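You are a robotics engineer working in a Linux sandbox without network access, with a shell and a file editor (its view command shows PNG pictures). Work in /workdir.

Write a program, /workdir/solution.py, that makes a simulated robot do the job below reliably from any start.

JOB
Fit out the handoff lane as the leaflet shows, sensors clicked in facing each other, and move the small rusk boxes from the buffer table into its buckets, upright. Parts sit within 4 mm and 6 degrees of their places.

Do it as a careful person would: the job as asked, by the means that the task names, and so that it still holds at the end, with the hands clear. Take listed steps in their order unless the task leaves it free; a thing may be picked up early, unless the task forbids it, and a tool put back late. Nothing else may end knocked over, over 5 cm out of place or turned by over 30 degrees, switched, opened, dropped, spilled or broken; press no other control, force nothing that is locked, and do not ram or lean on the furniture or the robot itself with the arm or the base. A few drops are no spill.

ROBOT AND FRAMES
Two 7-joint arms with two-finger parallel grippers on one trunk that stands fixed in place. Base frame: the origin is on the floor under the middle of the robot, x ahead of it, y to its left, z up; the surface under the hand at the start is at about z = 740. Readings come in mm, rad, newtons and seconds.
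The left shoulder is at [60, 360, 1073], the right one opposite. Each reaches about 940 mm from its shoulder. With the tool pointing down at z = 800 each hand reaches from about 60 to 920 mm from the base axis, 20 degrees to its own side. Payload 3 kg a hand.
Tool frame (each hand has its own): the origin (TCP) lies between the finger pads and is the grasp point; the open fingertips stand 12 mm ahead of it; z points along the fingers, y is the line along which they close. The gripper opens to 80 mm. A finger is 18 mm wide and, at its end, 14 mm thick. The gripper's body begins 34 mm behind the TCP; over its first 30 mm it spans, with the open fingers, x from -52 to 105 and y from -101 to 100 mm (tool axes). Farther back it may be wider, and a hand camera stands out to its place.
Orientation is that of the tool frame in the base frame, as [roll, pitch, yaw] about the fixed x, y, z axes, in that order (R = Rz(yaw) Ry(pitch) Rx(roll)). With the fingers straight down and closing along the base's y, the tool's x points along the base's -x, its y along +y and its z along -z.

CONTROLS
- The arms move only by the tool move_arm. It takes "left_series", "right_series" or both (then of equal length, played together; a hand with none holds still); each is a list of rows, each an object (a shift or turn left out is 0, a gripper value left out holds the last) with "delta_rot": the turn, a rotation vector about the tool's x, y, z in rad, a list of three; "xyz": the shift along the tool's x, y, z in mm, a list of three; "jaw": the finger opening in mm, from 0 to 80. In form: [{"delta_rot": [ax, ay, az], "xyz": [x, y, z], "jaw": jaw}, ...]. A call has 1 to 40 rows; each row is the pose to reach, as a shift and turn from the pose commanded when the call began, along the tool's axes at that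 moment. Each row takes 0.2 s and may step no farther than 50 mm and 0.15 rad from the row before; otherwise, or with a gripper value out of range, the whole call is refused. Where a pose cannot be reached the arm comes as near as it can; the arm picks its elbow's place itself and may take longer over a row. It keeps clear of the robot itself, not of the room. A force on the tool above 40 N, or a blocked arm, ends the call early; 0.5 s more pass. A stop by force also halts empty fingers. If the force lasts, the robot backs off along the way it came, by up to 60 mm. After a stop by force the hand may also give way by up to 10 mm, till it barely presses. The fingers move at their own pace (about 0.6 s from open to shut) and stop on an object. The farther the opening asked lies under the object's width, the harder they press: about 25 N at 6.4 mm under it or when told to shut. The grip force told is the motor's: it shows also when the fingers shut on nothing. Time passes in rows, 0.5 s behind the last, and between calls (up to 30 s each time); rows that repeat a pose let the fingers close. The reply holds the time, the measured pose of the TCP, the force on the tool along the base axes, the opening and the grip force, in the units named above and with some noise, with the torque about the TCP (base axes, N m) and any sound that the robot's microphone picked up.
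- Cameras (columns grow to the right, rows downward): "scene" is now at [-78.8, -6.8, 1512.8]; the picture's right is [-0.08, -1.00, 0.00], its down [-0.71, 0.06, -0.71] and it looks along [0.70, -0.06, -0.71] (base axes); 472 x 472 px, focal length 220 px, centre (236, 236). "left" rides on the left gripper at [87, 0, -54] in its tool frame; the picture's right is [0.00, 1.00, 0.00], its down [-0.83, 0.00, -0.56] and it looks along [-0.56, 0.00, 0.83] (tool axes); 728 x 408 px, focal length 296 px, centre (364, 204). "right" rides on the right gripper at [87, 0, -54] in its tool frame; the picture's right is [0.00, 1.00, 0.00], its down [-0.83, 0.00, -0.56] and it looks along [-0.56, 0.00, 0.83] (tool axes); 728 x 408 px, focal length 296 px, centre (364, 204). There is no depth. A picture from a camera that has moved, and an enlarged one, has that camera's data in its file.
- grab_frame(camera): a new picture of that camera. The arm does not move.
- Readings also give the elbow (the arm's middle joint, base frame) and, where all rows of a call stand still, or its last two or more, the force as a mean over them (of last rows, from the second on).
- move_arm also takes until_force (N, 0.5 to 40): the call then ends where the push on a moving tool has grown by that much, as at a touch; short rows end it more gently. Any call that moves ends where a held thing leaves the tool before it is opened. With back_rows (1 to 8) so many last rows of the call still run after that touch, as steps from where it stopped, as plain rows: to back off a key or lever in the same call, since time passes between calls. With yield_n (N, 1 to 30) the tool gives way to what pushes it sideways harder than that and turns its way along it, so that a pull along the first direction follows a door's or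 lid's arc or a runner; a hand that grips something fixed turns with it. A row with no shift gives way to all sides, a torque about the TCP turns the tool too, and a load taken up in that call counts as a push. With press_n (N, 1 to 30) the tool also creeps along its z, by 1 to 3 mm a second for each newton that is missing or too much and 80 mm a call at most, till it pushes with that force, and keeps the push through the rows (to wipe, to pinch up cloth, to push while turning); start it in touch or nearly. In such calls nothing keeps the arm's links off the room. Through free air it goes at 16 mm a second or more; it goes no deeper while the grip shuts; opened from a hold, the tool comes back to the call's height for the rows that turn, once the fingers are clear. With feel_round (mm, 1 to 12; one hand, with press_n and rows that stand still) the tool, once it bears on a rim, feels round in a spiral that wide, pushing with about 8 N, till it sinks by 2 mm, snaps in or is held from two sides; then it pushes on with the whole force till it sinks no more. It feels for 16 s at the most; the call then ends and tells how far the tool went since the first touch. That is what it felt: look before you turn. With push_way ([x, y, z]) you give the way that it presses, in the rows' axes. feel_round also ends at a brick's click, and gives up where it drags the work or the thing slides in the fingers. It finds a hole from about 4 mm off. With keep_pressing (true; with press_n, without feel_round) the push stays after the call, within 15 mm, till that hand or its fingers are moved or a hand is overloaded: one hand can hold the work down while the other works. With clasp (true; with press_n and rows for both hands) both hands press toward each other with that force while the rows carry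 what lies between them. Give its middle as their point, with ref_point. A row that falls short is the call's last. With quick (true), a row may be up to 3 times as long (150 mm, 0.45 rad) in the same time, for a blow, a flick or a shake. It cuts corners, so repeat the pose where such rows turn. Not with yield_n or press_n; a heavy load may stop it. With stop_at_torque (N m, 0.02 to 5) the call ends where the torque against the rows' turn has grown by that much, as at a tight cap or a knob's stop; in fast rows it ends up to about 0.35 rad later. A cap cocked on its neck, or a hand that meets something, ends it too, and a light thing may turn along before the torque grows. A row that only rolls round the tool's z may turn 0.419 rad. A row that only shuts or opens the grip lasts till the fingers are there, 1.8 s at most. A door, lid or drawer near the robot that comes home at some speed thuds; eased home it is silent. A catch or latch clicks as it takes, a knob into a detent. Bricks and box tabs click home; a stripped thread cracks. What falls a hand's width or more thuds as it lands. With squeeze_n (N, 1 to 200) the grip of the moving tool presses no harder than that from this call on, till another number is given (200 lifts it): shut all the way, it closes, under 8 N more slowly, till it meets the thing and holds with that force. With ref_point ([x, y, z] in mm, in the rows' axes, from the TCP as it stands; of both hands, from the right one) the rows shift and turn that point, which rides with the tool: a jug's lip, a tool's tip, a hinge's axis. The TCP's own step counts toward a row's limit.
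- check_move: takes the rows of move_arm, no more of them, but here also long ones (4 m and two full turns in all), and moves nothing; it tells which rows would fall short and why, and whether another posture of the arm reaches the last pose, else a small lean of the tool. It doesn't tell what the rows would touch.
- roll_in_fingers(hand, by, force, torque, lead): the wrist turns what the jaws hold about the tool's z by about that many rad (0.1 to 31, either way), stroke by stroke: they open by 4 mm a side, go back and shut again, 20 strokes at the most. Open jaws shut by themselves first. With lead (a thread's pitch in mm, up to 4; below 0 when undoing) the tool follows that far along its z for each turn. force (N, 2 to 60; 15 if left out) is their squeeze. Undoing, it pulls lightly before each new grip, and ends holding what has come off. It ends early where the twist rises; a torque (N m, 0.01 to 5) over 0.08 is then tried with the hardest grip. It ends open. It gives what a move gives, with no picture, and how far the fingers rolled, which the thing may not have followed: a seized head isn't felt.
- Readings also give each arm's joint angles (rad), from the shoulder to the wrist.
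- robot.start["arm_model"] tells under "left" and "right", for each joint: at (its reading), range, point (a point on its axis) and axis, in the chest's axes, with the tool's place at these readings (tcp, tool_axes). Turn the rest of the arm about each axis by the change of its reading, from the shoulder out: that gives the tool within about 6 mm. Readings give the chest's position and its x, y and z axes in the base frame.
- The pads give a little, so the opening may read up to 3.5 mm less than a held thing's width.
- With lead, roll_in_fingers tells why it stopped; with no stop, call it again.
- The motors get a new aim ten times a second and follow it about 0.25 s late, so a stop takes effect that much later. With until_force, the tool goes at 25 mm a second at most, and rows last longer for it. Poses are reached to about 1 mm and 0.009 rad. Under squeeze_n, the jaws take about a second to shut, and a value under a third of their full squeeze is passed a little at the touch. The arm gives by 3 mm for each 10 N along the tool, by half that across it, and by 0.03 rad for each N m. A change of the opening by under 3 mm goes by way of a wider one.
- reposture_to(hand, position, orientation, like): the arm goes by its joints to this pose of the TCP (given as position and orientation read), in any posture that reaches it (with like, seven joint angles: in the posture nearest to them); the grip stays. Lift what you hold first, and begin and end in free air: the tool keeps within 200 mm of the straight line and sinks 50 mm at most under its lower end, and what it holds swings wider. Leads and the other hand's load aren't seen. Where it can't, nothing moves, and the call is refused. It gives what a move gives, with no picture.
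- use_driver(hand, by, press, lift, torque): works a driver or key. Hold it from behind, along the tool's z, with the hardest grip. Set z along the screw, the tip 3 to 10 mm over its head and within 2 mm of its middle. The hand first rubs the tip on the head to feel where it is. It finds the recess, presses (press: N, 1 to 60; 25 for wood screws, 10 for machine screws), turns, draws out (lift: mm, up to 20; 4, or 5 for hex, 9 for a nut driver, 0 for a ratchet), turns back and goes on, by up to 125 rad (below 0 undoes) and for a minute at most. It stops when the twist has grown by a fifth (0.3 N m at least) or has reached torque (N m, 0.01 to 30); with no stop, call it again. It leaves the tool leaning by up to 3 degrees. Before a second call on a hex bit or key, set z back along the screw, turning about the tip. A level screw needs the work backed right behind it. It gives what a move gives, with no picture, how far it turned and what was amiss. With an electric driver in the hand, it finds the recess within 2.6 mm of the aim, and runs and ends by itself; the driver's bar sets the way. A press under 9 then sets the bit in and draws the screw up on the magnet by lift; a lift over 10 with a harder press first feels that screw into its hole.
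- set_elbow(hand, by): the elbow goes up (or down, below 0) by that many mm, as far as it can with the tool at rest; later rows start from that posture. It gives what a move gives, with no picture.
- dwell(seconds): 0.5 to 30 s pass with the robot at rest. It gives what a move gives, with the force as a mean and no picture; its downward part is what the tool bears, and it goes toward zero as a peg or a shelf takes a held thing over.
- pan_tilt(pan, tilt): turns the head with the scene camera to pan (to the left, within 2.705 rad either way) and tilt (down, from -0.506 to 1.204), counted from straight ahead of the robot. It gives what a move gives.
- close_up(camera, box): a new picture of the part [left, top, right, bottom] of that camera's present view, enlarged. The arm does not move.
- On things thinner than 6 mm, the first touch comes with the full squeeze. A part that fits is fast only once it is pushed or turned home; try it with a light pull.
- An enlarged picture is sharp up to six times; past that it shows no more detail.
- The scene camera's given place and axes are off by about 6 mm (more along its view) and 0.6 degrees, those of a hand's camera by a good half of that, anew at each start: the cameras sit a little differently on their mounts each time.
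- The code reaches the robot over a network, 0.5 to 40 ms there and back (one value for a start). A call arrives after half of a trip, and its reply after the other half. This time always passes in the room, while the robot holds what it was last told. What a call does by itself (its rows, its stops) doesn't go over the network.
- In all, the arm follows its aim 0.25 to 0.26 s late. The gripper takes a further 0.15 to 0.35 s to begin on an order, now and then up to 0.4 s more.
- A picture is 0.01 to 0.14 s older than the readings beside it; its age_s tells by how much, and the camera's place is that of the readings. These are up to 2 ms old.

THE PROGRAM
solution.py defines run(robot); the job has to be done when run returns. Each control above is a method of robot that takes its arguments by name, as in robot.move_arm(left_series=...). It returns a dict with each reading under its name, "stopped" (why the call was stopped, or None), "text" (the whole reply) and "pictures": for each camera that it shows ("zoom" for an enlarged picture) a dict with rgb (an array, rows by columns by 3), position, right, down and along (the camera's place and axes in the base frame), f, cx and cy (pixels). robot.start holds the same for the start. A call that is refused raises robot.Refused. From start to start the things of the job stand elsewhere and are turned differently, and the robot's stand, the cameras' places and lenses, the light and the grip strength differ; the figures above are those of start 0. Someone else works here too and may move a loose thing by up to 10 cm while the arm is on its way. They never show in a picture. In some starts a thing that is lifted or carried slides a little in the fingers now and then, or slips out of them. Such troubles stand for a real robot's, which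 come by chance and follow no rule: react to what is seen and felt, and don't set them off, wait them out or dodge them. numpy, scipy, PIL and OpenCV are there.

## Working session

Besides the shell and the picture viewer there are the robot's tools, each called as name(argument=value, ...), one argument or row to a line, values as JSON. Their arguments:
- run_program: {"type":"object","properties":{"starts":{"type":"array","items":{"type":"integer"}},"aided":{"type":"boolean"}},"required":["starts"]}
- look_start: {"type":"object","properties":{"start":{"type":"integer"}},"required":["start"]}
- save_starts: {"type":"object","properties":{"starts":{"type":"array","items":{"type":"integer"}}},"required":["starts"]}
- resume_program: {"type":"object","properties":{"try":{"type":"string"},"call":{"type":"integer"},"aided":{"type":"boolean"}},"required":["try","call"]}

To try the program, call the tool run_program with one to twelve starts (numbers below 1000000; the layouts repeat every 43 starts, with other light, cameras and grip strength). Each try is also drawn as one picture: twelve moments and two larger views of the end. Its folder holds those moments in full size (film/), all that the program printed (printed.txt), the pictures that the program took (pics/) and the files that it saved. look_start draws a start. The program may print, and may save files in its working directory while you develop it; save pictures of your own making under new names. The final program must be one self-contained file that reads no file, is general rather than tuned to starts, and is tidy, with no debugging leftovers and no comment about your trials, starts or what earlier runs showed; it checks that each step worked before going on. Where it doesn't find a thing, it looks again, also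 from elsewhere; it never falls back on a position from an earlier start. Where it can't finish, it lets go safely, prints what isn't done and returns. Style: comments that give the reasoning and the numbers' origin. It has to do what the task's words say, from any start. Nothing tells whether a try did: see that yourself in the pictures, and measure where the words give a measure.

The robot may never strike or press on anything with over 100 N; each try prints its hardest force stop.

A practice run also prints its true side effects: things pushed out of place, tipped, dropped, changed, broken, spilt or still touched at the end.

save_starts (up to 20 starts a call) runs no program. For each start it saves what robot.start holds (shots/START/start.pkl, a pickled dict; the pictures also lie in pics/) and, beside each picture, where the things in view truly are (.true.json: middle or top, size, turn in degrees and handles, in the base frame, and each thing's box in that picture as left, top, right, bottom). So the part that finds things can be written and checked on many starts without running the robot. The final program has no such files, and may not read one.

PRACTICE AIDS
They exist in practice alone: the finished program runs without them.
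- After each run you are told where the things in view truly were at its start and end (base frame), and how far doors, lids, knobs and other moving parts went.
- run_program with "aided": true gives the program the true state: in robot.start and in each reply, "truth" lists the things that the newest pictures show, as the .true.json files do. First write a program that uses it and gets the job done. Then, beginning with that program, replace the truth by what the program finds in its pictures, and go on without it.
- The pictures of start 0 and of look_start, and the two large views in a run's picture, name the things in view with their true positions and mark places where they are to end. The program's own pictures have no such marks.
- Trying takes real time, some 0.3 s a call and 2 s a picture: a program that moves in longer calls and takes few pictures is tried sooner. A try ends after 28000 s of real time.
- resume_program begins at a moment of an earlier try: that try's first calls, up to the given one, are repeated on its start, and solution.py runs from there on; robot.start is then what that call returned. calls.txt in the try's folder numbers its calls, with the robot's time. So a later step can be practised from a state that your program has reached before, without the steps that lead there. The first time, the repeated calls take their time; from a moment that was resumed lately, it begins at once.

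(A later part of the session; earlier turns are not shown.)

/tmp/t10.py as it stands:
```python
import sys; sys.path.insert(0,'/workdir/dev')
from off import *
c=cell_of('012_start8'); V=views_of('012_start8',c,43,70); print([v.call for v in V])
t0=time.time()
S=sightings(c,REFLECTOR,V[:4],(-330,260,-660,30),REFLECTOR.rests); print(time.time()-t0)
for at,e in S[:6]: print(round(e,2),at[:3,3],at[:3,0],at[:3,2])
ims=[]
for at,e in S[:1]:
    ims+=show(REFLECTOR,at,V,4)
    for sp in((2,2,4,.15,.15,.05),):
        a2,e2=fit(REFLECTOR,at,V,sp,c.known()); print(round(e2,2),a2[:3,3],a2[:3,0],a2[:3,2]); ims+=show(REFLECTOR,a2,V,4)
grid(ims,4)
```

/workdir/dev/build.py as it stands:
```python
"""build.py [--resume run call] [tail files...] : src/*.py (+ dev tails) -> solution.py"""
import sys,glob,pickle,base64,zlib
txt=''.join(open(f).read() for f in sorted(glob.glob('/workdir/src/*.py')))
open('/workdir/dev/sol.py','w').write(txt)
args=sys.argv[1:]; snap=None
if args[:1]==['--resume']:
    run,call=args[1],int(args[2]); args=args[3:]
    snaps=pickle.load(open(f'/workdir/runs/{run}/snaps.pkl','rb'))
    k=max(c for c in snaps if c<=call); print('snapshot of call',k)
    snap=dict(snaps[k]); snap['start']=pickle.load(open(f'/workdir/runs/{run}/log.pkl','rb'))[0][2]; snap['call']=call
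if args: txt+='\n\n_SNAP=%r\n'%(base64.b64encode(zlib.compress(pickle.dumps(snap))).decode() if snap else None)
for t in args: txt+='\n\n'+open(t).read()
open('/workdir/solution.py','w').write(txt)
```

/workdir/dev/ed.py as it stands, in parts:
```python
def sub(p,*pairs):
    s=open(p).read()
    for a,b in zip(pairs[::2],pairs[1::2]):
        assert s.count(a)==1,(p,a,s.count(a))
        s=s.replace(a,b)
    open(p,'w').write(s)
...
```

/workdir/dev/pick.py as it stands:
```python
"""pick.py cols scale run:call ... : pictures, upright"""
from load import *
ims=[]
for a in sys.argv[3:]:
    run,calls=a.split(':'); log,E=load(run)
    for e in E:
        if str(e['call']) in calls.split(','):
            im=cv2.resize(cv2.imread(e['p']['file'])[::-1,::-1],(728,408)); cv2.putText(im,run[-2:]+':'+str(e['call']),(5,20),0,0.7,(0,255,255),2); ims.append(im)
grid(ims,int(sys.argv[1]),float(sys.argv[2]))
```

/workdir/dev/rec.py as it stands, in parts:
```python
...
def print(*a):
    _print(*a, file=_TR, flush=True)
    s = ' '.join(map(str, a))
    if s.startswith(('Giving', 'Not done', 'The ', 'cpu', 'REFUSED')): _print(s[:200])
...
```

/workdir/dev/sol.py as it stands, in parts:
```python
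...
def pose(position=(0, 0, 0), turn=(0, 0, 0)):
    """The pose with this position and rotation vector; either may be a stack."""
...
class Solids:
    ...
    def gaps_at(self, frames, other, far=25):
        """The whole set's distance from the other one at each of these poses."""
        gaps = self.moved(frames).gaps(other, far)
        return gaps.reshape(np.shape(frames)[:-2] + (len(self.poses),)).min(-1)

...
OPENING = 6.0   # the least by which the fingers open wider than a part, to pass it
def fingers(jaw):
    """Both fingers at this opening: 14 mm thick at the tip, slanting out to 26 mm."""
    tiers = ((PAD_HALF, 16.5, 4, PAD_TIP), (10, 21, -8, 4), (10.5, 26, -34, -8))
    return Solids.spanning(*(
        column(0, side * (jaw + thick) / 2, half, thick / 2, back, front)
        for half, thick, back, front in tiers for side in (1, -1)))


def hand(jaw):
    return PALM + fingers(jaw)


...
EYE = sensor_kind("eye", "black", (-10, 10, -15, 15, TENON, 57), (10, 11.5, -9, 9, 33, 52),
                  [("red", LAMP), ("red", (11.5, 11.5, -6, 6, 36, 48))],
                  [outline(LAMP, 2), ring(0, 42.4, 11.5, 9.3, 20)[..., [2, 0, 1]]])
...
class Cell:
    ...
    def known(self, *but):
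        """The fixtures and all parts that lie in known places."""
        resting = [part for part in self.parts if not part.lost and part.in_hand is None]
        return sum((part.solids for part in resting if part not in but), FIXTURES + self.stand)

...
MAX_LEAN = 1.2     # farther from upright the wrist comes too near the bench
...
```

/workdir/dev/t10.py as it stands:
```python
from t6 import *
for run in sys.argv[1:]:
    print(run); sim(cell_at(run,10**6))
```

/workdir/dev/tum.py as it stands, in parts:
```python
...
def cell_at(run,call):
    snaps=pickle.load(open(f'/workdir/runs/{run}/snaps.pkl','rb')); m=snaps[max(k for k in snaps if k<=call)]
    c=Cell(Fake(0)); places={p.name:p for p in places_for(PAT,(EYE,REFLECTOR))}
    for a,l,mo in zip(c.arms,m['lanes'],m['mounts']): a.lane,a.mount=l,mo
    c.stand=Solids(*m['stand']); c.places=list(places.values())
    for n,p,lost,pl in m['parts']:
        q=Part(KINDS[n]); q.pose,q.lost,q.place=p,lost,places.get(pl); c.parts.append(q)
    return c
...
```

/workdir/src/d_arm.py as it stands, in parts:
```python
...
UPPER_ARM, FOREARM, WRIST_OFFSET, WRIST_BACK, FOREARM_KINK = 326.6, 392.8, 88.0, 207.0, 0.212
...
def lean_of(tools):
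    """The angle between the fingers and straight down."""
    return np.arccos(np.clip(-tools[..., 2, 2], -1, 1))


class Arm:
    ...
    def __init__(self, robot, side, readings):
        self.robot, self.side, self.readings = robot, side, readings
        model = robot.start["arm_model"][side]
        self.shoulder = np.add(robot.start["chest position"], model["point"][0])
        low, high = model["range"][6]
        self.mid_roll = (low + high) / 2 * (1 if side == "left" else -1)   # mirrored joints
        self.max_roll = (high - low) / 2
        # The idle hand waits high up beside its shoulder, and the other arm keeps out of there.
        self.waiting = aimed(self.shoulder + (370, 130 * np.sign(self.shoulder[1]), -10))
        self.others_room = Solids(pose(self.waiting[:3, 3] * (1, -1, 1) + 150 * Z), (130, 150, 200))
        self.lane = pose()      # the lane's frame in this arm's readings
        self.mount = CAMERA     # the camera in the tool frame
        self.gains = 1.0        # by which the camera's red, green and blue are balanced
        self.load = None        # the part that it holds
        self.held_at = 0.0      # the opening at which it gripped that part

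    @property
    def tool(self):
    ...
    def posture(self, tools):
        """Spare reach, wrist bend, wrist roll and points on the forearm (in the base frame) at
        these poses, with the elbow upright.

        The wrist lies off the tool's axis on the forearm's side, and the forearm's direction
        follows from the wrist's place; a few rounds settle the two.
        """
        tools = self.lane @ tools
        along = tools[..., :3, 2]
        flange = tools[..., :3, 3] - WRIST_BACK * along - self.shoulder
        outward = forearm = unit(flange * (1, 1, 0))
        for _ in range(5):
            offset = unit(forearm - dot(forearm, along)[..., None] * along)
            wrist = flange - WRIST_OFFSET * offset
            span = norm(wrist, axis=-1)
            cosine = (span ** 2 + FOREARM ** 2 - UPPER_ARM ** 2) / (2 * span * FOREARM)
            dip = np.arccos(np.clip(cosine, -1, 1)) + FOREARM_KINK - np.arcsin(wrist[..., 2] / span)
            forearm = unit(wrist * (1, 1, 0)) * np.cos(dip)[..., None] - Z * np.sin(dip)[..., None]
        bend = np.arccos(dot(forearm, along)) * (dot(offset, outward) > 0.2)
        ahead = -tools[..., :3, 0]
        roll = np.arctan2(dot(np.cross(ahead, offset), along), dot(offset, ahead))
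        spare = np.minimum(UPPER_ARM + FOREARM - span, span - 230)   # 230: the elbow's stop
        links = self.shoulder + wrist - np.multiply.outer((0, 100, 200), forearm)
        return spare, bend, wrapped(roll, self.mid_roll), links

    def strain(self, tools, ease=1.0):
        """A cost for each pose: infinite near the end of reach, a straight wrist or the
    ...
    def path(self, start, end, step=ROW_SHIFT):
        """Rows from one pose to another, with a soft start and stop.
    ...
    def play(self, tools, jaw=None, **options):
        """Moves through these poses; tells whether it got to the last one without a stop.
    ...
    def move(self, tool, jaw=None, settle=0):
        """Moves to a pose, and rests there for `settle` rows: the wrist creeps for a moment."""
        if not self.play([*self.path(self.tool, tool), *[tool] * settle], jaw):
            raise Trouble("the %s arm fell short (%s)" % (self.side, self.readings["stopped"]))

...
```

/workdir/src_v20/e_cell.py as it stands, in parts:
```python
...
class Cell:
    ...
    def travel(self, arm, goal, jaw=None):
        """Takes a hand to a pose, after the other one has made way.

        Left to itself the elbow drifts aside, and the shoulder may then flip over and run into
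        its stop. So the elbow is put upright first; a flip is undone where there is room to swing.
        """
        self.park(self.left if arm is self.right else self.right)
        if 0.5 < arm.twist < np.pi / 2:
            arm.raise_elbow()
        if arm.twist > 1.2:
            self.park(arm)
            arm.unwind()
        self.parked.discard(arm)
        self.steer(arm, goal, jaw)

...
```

```bash
cd /workdir && python dev/build.py >/dev/null; cd dev; cat t6.py | head -60; timeout 500 python t10.py 024_start180 021_start88 2>&1 | tail -20; cd ..; tail -40 runs/024_start180/trace.txt | cut -c1-200
```

```text
from tum import *
def case(run):
    c=cell_at(run,10**6); pl={p.name:p for p in c.places}
    for q,(n,p,lost,place) in zip(c.parts,pickle.load(open(f'/workdir/dev/case_{run}.pkl','rb'))): q.pose,q.lost,q.place=p,lost,pl.get(place)
    return c
def aside(c,m):
    up=m.part.pose[2,:3]; rest=max(m.part.kind.rests,key=lambda r:r[2,:3]@up); spots=spare_poses(m.part.kind,[rest],c.known())
    costs=tool_costs([m.arm],spots,m.grip,np.full(len(spots),m.width),c.known()); return spots[costs.argmin()]
def sim(c,verbose=False):
    for place in c.places:
        for k in range(6):
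            if is_filled(c,place): break
            t0=time.time()
            try: m=plan(c,place)
            except Trouble as e: print('  !!',place.name,e); return
            if not np.isfinite(m.cost): print('  !! inf',place.name); return
            g=m.grip
            if m.goal is None: print('    aside',m.part.kind.name,'cost %.1f w %.1f'%(m.cost,m.width)); m=m._replace(goal=aside(c,m))
            if verbose or not place.holds(m.goal) or m.part.pose[2,2]<0.99 or m.cost>8: print('   ',place.name,'cost %.1f'%m.cost,m.arm.side,m.part.kind.name,m.part.middle.round(),m.part.pose[:3,2],'->',m.goal[:3,3].round(),m.goal[:3,2],'w',m.width,g[:3,3].round(),np.degrees(lean_of(np.array([m.part.pose,m.goal])@g)).round(),'%.1fs'%(time.time()-t0))
            m.part.pose=m.goal
if __name__=='__main__':
    for st in sys.argv[1:]:
        run='017_start'+st; print(run); sim(case(run) if st!='1' else cell_at(run,10**6))
024_start180
  !! eye no grip takes the eye to its place
021_start88
  !! eye no grip takes the eye to its place
    [347] ?? blue box at [-291.00   68.00  778.00] up [-0.00  0.00  1.00]
[347] == eye left yellow box from [-45.00 222.00 780.00] to aside cost 0.0 w 40 lean 8 [  0.00   0.00  56.00]
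     [349] ELBOW raise_elbow left [ 0.24 -0.56 -0.55  2.57 -0.31  1.08 -0.08] -> [ 0.14 -0.53 -0.45  2.57 -0.25  1.06 -0.13] moved [ 0.10 -0.00 -0.10] 
     [352] fit      yellow box ev 0.91 [ 0.03  0.49  0.02] [-0.47 -0.49  6.63]
     [352] fit      red box ev 0.74 [-0.17  0.34 -0.04] [ 0.52 -0.00 11.91]
     [352] fit      red box ev 0.87 [ 0.75  0.24 -0.03] [-0.23 -0.04 -3.25]
     [352] fit      red box ev 0.79 [ 0.43  0.22  0.02] [  0.44   0.78 -12.22]
     [352] fit      blue box ev 0.89 [ 0.22  0.48  0.05] [-0.14  0.89 -2.90]
     [354] {'until_force': 5.0} err [ 0.00  0.67  0.48] F [ 0.90  0.50 -0.10] jaw 63.9  
     [355] {'squeeze_n': 18.0} err [ 0.00  0.00  0.20] F [-0.10  0.30  1.10] jaw 39.2  
     [356] {'until_force': 15.0} err [ 0.20  0.90 -0.50] F [-0.40 -0.50 -0.70] jaw 39.2  z 799.6
     [360] {'until_force': 5.0} err [-0.20  0.20 14.89] F [-0.10  0.20  0.70] jaw 39.2 ['stopped in row 29 (left hand): touch'] z 739.9
     [362] {'until_force': 15.0} err [-1.00  0.33  0.50] F [ 0.40  0.20  0.10] jaw 63.1  
[364] ?? search -290 220 ['yellow box']
     [379] examined yellow box  [-290.00  220.00  777.00] [-0.00  0.00  1.00]
    [379] ?? yellow box at [-290.00  220.00  777.00] up [-0.00  0.00  1.00]
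Setback: no grip takes the eye to its place
[379] ?? search -37 7 ['eye']
     [393] examined eye  [-36.00   7.00 802.00] [-0.05 -1.00 -0.00]
    [393] ?? eye at [-36.00   7.00 802.00] up [-0.05 -1.00 -0.00]
Setback: no grip takes the eye to its place
[393] ?? search -36 7 ['eye']
     [404] ELBOW raise_elbow left [ 0.04  0.53  0.60  1.72 -0.44  0.81 -2.76] -> [ 0.17  0.49  0.44  1.73 -0.32  0.78 -2.83] moved [ 0.10 -0.20  0.10] 
     [408] examined eye  [-36.00   6.00 801.00] [-0.05 -1.00  0.00]
    [408] ?? eye at [-36.00   6.00 801.00] up [-0.05 -1.00  0.00]
Setback: no grip takes the eye to its place
[408] ?? search -36 6 ['eye']
     [422] examined eye  [-36.00   6.00 801.00] [-0.05 -1.00  0.00]
    [422] ?? eye at [-36.00   6.00 801.00] up [-0.05 -1.00  0.00]
Setback: no grip takes the eye to its place
[422] ?? search -36 6 ['eye']
     [436] examined eye  [-36.00   7.00 801.00] [-0.05 -1.00  0.01]
    [436] ?? eye at [-36.00   7.00 801.00] up [-0.05 -1.00  0.01]
Setback: no grip takes the eye to its place
[436] ?? search -36 7 ['eye']
     [450] examined eye  [-36.00   6.00 801.00] [-0.05 -1.00  0.00]
    [450] ?? eye at [-36.00   6.00 801.00] up [-0.05 -1.00  0.00]
Setback: no grip takes the eye to its place
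Not done: eye, reflector, right box of row 1, left box of row 1, middle box of row 1, right box of row 2, left box of row 2, middle box of row 2, right box of row 3, left box of row 3, middle box of r
cpu 172 wall 973
```

```bash
cd /workdir/dev; cat > t11.py <<'E'
from t6 import *
for run in sys.argv[1:]:
    c=cell_at(run,10**6); p=[q for q in c.parts if q.kind is EYE][0]; p.lost=False
    print(run,p.middle,p.pose[:3,:3].T.round(2).tolist())
    k=p.kind; tools=p.pose@k.grips
    ok=(lean_of(tools)<MAX_LEAN)&(abs(tools[:,2,1])<0.7)
    for w in np.unique(k.widths):
        s=ok&(k.widths==w); print(' w',w,s.sum(),(k.widths==w).sum())
        if s.any():
            g=hand(w+OPENING).gaps_at(tools[s],c.known(p),12); gf=fingers(w+OPENING).gaps_at(tools[s],c.known(p),12)
            i=g.argmax(); print('   best gap',g.max(),gf[i],gf.max(),tools[s][i][:3,3],np.degrees(lean_of(tools[s][i])), [a.strain(tools[s][i:i+1]) for a in c.arms])
E
python t11.py 024_start180 021_start88; cd ..; python dev/pick.py 2 0.8 024_start180:448,450
```

```text
024_start180 [-36.45   6.22 801.47] [[0.0, 0.0, 1.0], [-1.0, 0.05, 0.0], [-0.05, -1.0, 0.0]]
 w 21.5 0 6912
 w 30.0 2303 5470
   best gap -7.445465581316471 -7.445465581316471 -7.445465581316471 [-35.51  25.2  811.47] 7.486240801875124 [array([inf]), array([0.22])]
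 w 57.0 704 1746
   best gap -3.67420664663804 -3.67420664663804 -3.6724704373192614 [-26.14  12.23 806.46] 7.5710247139979705 [array([0.02]), array([0.03])]
021_start88 [-47.41  15.66 801.26] [[-0.0, 0.0, 1.0], [-1.0, -0.06, -0.0], [0.06, -1.0, 0.0]]
 w 21.5 0 6912
 w 30.0 2303 5470
   best gap -2.6770163789778803 -2.6770163789778803 -2.6770163789778803 [-47.44  15.69 814.26] 0.17003477282161863 [array([inf]), array([0.16])]
 w 57.0 704 1746
   best gap -8.69658211551809 -8.69658211551809 -8.69658211551809 [-54.78  21.78 809.24] 0.17003477282161863 [array([0.12]), array([0.28])]
```

View /tmp/m1.png

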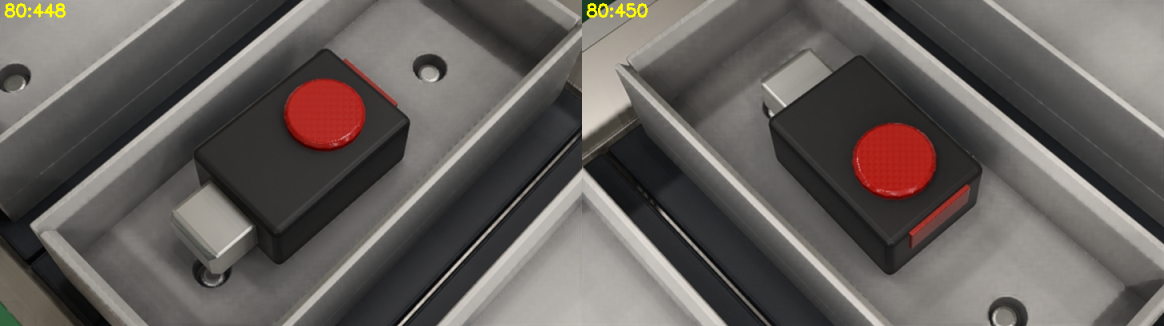

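```bash
cd /workdir/dev; cat t9.py; cat chaos.py; nproc
```

```text
from t6 import *
rng=np.random.default_rng(int(sys.argv[1])); t00=time.time(); bad=[];n=0
while time.time()-t00<540:
    st=rng.choice([0,3,5,7,9,10,11]); c=case('017_start%d'%st)
    k=rng.integers(20)
    for i,place in enumerate(c.places[:k+1]):
        if not is_filled(c,place):
            ps=[p for p in c.parts if p.kind is place.kind and p.loose]; p=ps[rng.integers(len(ps))]
            src=p.middle; p.pose=place.pose
            if i<k: is_filled(c,place)
    if place.pose is not p.pose or p.place: continue
    for _ in range(300):
        xy=src[:2]+(place.pose[:2,3]-src[:2])*rng.random()+rng.normal(0,30,2)
        r=p.kind.rests[rng.integers(6)]
        if p.kind is RAIL and abs(r[2,0])>.5: continue
        z=BELT if within(xy,BUFFER_AREA) or within(xy,LANE_AREA) else BENCH
        at=pose((*xy,z),Z*rng.uniform(0,7))@r
        if p.kind.solids.gaps_at(at,c.known(p),1)>-.01: break
    else: continue
    p.pose=at; n+=1; out=[]; t0=time.time()
    for j in range(6):
        try: m=plan(c,place)
        except Trouble as e: out.append(str(e)); break
        out.append('%s%s %.0f'%('' if m.part is p else m.part.kind.name+' ','a' if m.goal is None else '>' if place.holds(m.goal) else 's',m.cost))
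        if np.isinf(m.cost): break
        m.part.pose=aside(c,m) if m.goal is None else m.goal
        if is_filled(c,place): break
    ok=is_filled(c,place)
    print('ok ' if ok else 'BAD',st,place.name,apply(at,p.kind.middle).round(),at[:3,2].round(1),at[2,:3].round(),out,'%.0fs'%(time.time()-t0),flush=True)

_steer, _play2 = Cell.steer, Arm.play
_RNG = np.random.default_rng(); _CH = {'on': False}
_P = dict(bucket=0.35, rail=0.5, eye=0.6, reflector=0.6)
def _steerc(s, arm, goal, jaw=None):
    _CH['on'] = False
    if arm.load and not getattr(arm.load, 'dropped', 0) and norm((goal - arm.tool)[:2, 3]) > 60 and _RNG.random() < _P.get(arm.load.kind.name, 0.25):
        arm.load.dropped = 1; _CH['on'] = True
    _steer(s, arm, goal, jaw); _CH['on'] = False
def _playc(s, tools, jaw=None, **o):
    if not (_CH['on'] and s.load and norm((tools[-1] - s.tool)[:2, 3]) > 50): return _play2(s, tools, jaw, **o)
    _CH['on'] = False
    k = _RNG.integers(max(1, len(tools) - 3)); start = s.tool
    steps = inv(start) @ np.array(tools[:min(40, k + 4)])
    rows = [{"xyz": q[:3, 3].tolist(), "delta_rot": turn_of(q).tolist()} for q in steps]
    rows[min(k, len(rows) - 1)]['jaw'] = min(80, s.held_at + 14)
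    print(_n(), 'CHAOS drop', s.load.kind.name, tools[k][:3, 3].round())
    s.readings.update(s.robot.move_arm(**{s.side + "_series": rows}))
    s.readings.update(s.robot.move_arm(**{s.side + "_series": [{'jaw': 0}]}))
    return _play2(s, [s.tool], jaw, **o)
Cell.steer, Arm.play = _steerc, _playc
2
```

```bash
cd /workdir && cp -r src src_v21 && python - <<'E'
import sys; sys.path.insert(0,'dev')
from ed import *
sub('src/d_arm.py','''        spare = np.minimum(UPPER_ARM + FOREARM - span, span - 230)   # 230: the elbow's stop
''','''        # The elbow is at its stop at a span of 230; the flange meets the other shoulder at 190.
        apart = norm((flange + 2 * self.shoulder * Y)[..., :2], axis=-1)
        spare = np.minimum.reduce([UPPER_ARM + FOREARM - span, span - 230, apart - 210])
''','''        self.held_at = 0.0      # the opening at which it gripped that part
''','''        self.held_at = 0.0      # the opening at which it gripped that part
        self.hindered = False   # whether its last move fell short
''','''        if not self.play([*self.path(self.tool, tool), *[tool] * settle], jaw):
            raise''','''        self.hindered = not self.play([*self.path(self.tool, tool), *[tool] * settle], jaw)
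        if self.hindered:
            raise''')
sub('src/e_cell.py','''        its stop. So the elbow is put upright first; a flip is undone where there is room to swing.
''','''        its stop. So the elbow is put upright first; after a flip, or a move that fell short, the
        arm takes a fresh posture where there is room to swing.
''','''        if arm.twist > 1.2:
''','''        if arm.twist > 1.2 or arm.hindered:
''')
E
python dev/build.py dev/rec.py dev/x4.py; cd dev; timeout 300 python t10.py 024_start173 2>&1 | tail
```

```text
024_start173
  !! left box of row 4 no blue box to be found
```

run_program(
  starts=[176,177],
)

```text
start 176: the program ran to its end; ended at 969 s after 546 calls; force stops 0; side effects: none; picture: runs/030_start176/film.png
truly, at the start (base frame, mm): lane bucket middle [483.0, -256.0, 756.0], turned 35.0 degrees; lane bucket middle [781.0, -555.0, 756.0], turned 177.0 degrees; lane bucket middle [704.0, -194.0, 756.0], turned -23.0 degrees; lane bucket middle [884.0, -256.0, 756.0], turned -68.0 degrees; guide rail middle [495.0, -366.0, 750.0], turned -98.0 degrees; guide rail middle [695.0, -430.0, 750.0], turned -89.0 degrees; small rusk box middle [819.0, 322.0, 817.0], turned 101.0 degrees; small rusk box middle [577.0, 389.0, 817.0], turned 83.0 degrees; small rusk box middle [689.0, 398.0, 817.0], turned -99.0 degrees; small rusk box middle [670.0, 223.0, 817.0], turned -95.0 degrees; small rusk box middle [833.0, 395.0, 817.0], turned -170.0 degrees; small rusk box middle [765.0, 237.0, 817.0], turned -95.0 degrees; small rusk box middle [668.0, 326.0, 817.0], turned -105.0 degrees; small rusk box middle [742.0, 305.0, 817.0], turned 32.0 degrees; small rusk box middle [581.0, 300.0, 817.0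], turned -90.0 degrees; small rusk box middle [756.0, 392.0, 817.0], turned -87.0 degrees
truly, at the end (base frame, mm): lane bucket middle [676.0, 1.0, 796.0], turned 90.0 degrees; lane bucket middle [754.0, 1.0, 796.0], turned -90.0 degrees; lane bucket middle [832.0, 1.0, 796.0], turned -90.0 degrees; lane bucket middle [598.0, 1.0, 796.0], turned -90.0 degrees; guide rail middle [715.0, -87.0, 824.0], turned -90.0 degrees; guide rail middle [715.0, 87.0, 824.0], turned -90.0 degrees; small rusk box middle [677.0, 0.0, 828.0], turned 90.0 degrees; small rusk box middle [755.0, 42.0, 828.0], turned -90.0 degrees; small rusk box middle [598.0, -40.0, 828.0], turned -90.0 degrees; small rusk box middle [832.0, -41.0, 828.0], turned -90.0 degrees; small rusk box middle [833.0, 1.0, 828.0], turned -90.0 degrees; small rusk box middle [677.0, -41.0, 828.0], turned -90.0 degrees; small rusk box middle [598.0, 1.0, 828.0], turned 90.0 degrees; small rusk box middle [755.0, 2.0, 828.0], turned 90.0 degrees; small rusk box middle [754.0, -40.0, 828.0], turned 90.0 degrees; small rusk box middle [833.0, 42.0, 828.0], turned 90.0 degrees
The lane is fitted out and filled.
cpu 52 wall 684

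start 177: the program ran to its end; ended at 879 s after 523 calls; force stops 0; side effects: none; picture: runs/030_start177/film.png
truly, at the start (base frame, mm): lane bucket middle [477.0, -235.0, 756.0], turned 26.0 degrees; lane bucket middle [664.0, -223.0, 756.0], turned -106.0 degrees; lane bucket middle [765.0, -230.0, 756.0], turned -92.0 degrees; lane bucket middle [871.0, -209.0, 756.0], turned -100.0 degrees; guide rail middle [595.0, -98.0, 750.0], turned -89.0 degrees; guide rail middle [706.0, -340.0, 750.0], turned 86.0 degrees; small rusk box middle [821.0, 347.0, 817.0], turned -168.0 degrees; small rusk box middle [613.0, 450.0, 817.0], turned -91.0 degrees; small rusk box middle [684.0, 430.0, 817.0], turned -42.0 degrees; small rusk box middle [686.0, 270.0, 817.0], turned -95.0 degrees; small rusk box middle [848.0, 454.0, 817.0], turned 26.0 degrees; small rusk box middle [753.0, 304.0, 817.0], turned -89.0 degrees; small rusk box middle [674.0, 356.0, 817.0], turned 75.0 degrees; small rusk box middle [758.0, 361.0, 817.0], turned -90.0 degrees; small rusk box middle [592.0, 361.0, 817.0], turned -121.0 degrees; small rusk box middle [759.0, 419.0, 817.0], turned -83.0 degrees
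truly, at the end (base frame, mm): lane bucket middle [754.0, 50.0, 796.0], turned -90.0 degrees; lane bucket middle [832.0, 50.0, 796.0], turned -90.0 degrees; lane bucket middle [676.0, 50.0, 796.0], turned -90.0 degrees; lane bucket middle [598.0, 50.0, 796.0], turned -90.0 degrees; guide rail middle [715.0, -37.0, 824.0], turned -90.0 degrees; guide rail middle [715.0, 137.0, 824.0], turned -90.0 degrees; small rusk box middle [598.0, 92.0, 828.0], turned -90.0 degrees; small rusk box middle [755.0, 92.0, 828.0], turned -90.0 degrees; small rusk box middle [676.0, 91.0, 828.0], turned -90.0 degrees; small rusk box middle [832.0, 8.0, 828.0], turned 90.0 degrees; small rusk box middle [676.0, 49.0, 828.0], turned -90.0 degrees; small rusk box middle [755.0, 51.0, 828.0], turned -90.0 degrees; small rusk box middle [675.0, 9.0, 828.0], turned 90.0 degrees; small rusk box middle [599.0, 51.0, 828.0], turned -90.0 degrees; small rusk box middle [755.0, 10.0, 828.0], turned 90.0 degrees; small rusk box middle [597.0, 9.0, 828.0], turned -90.0 degrees
The lane is fitted out and filled.
cpu 54 wall 624
```

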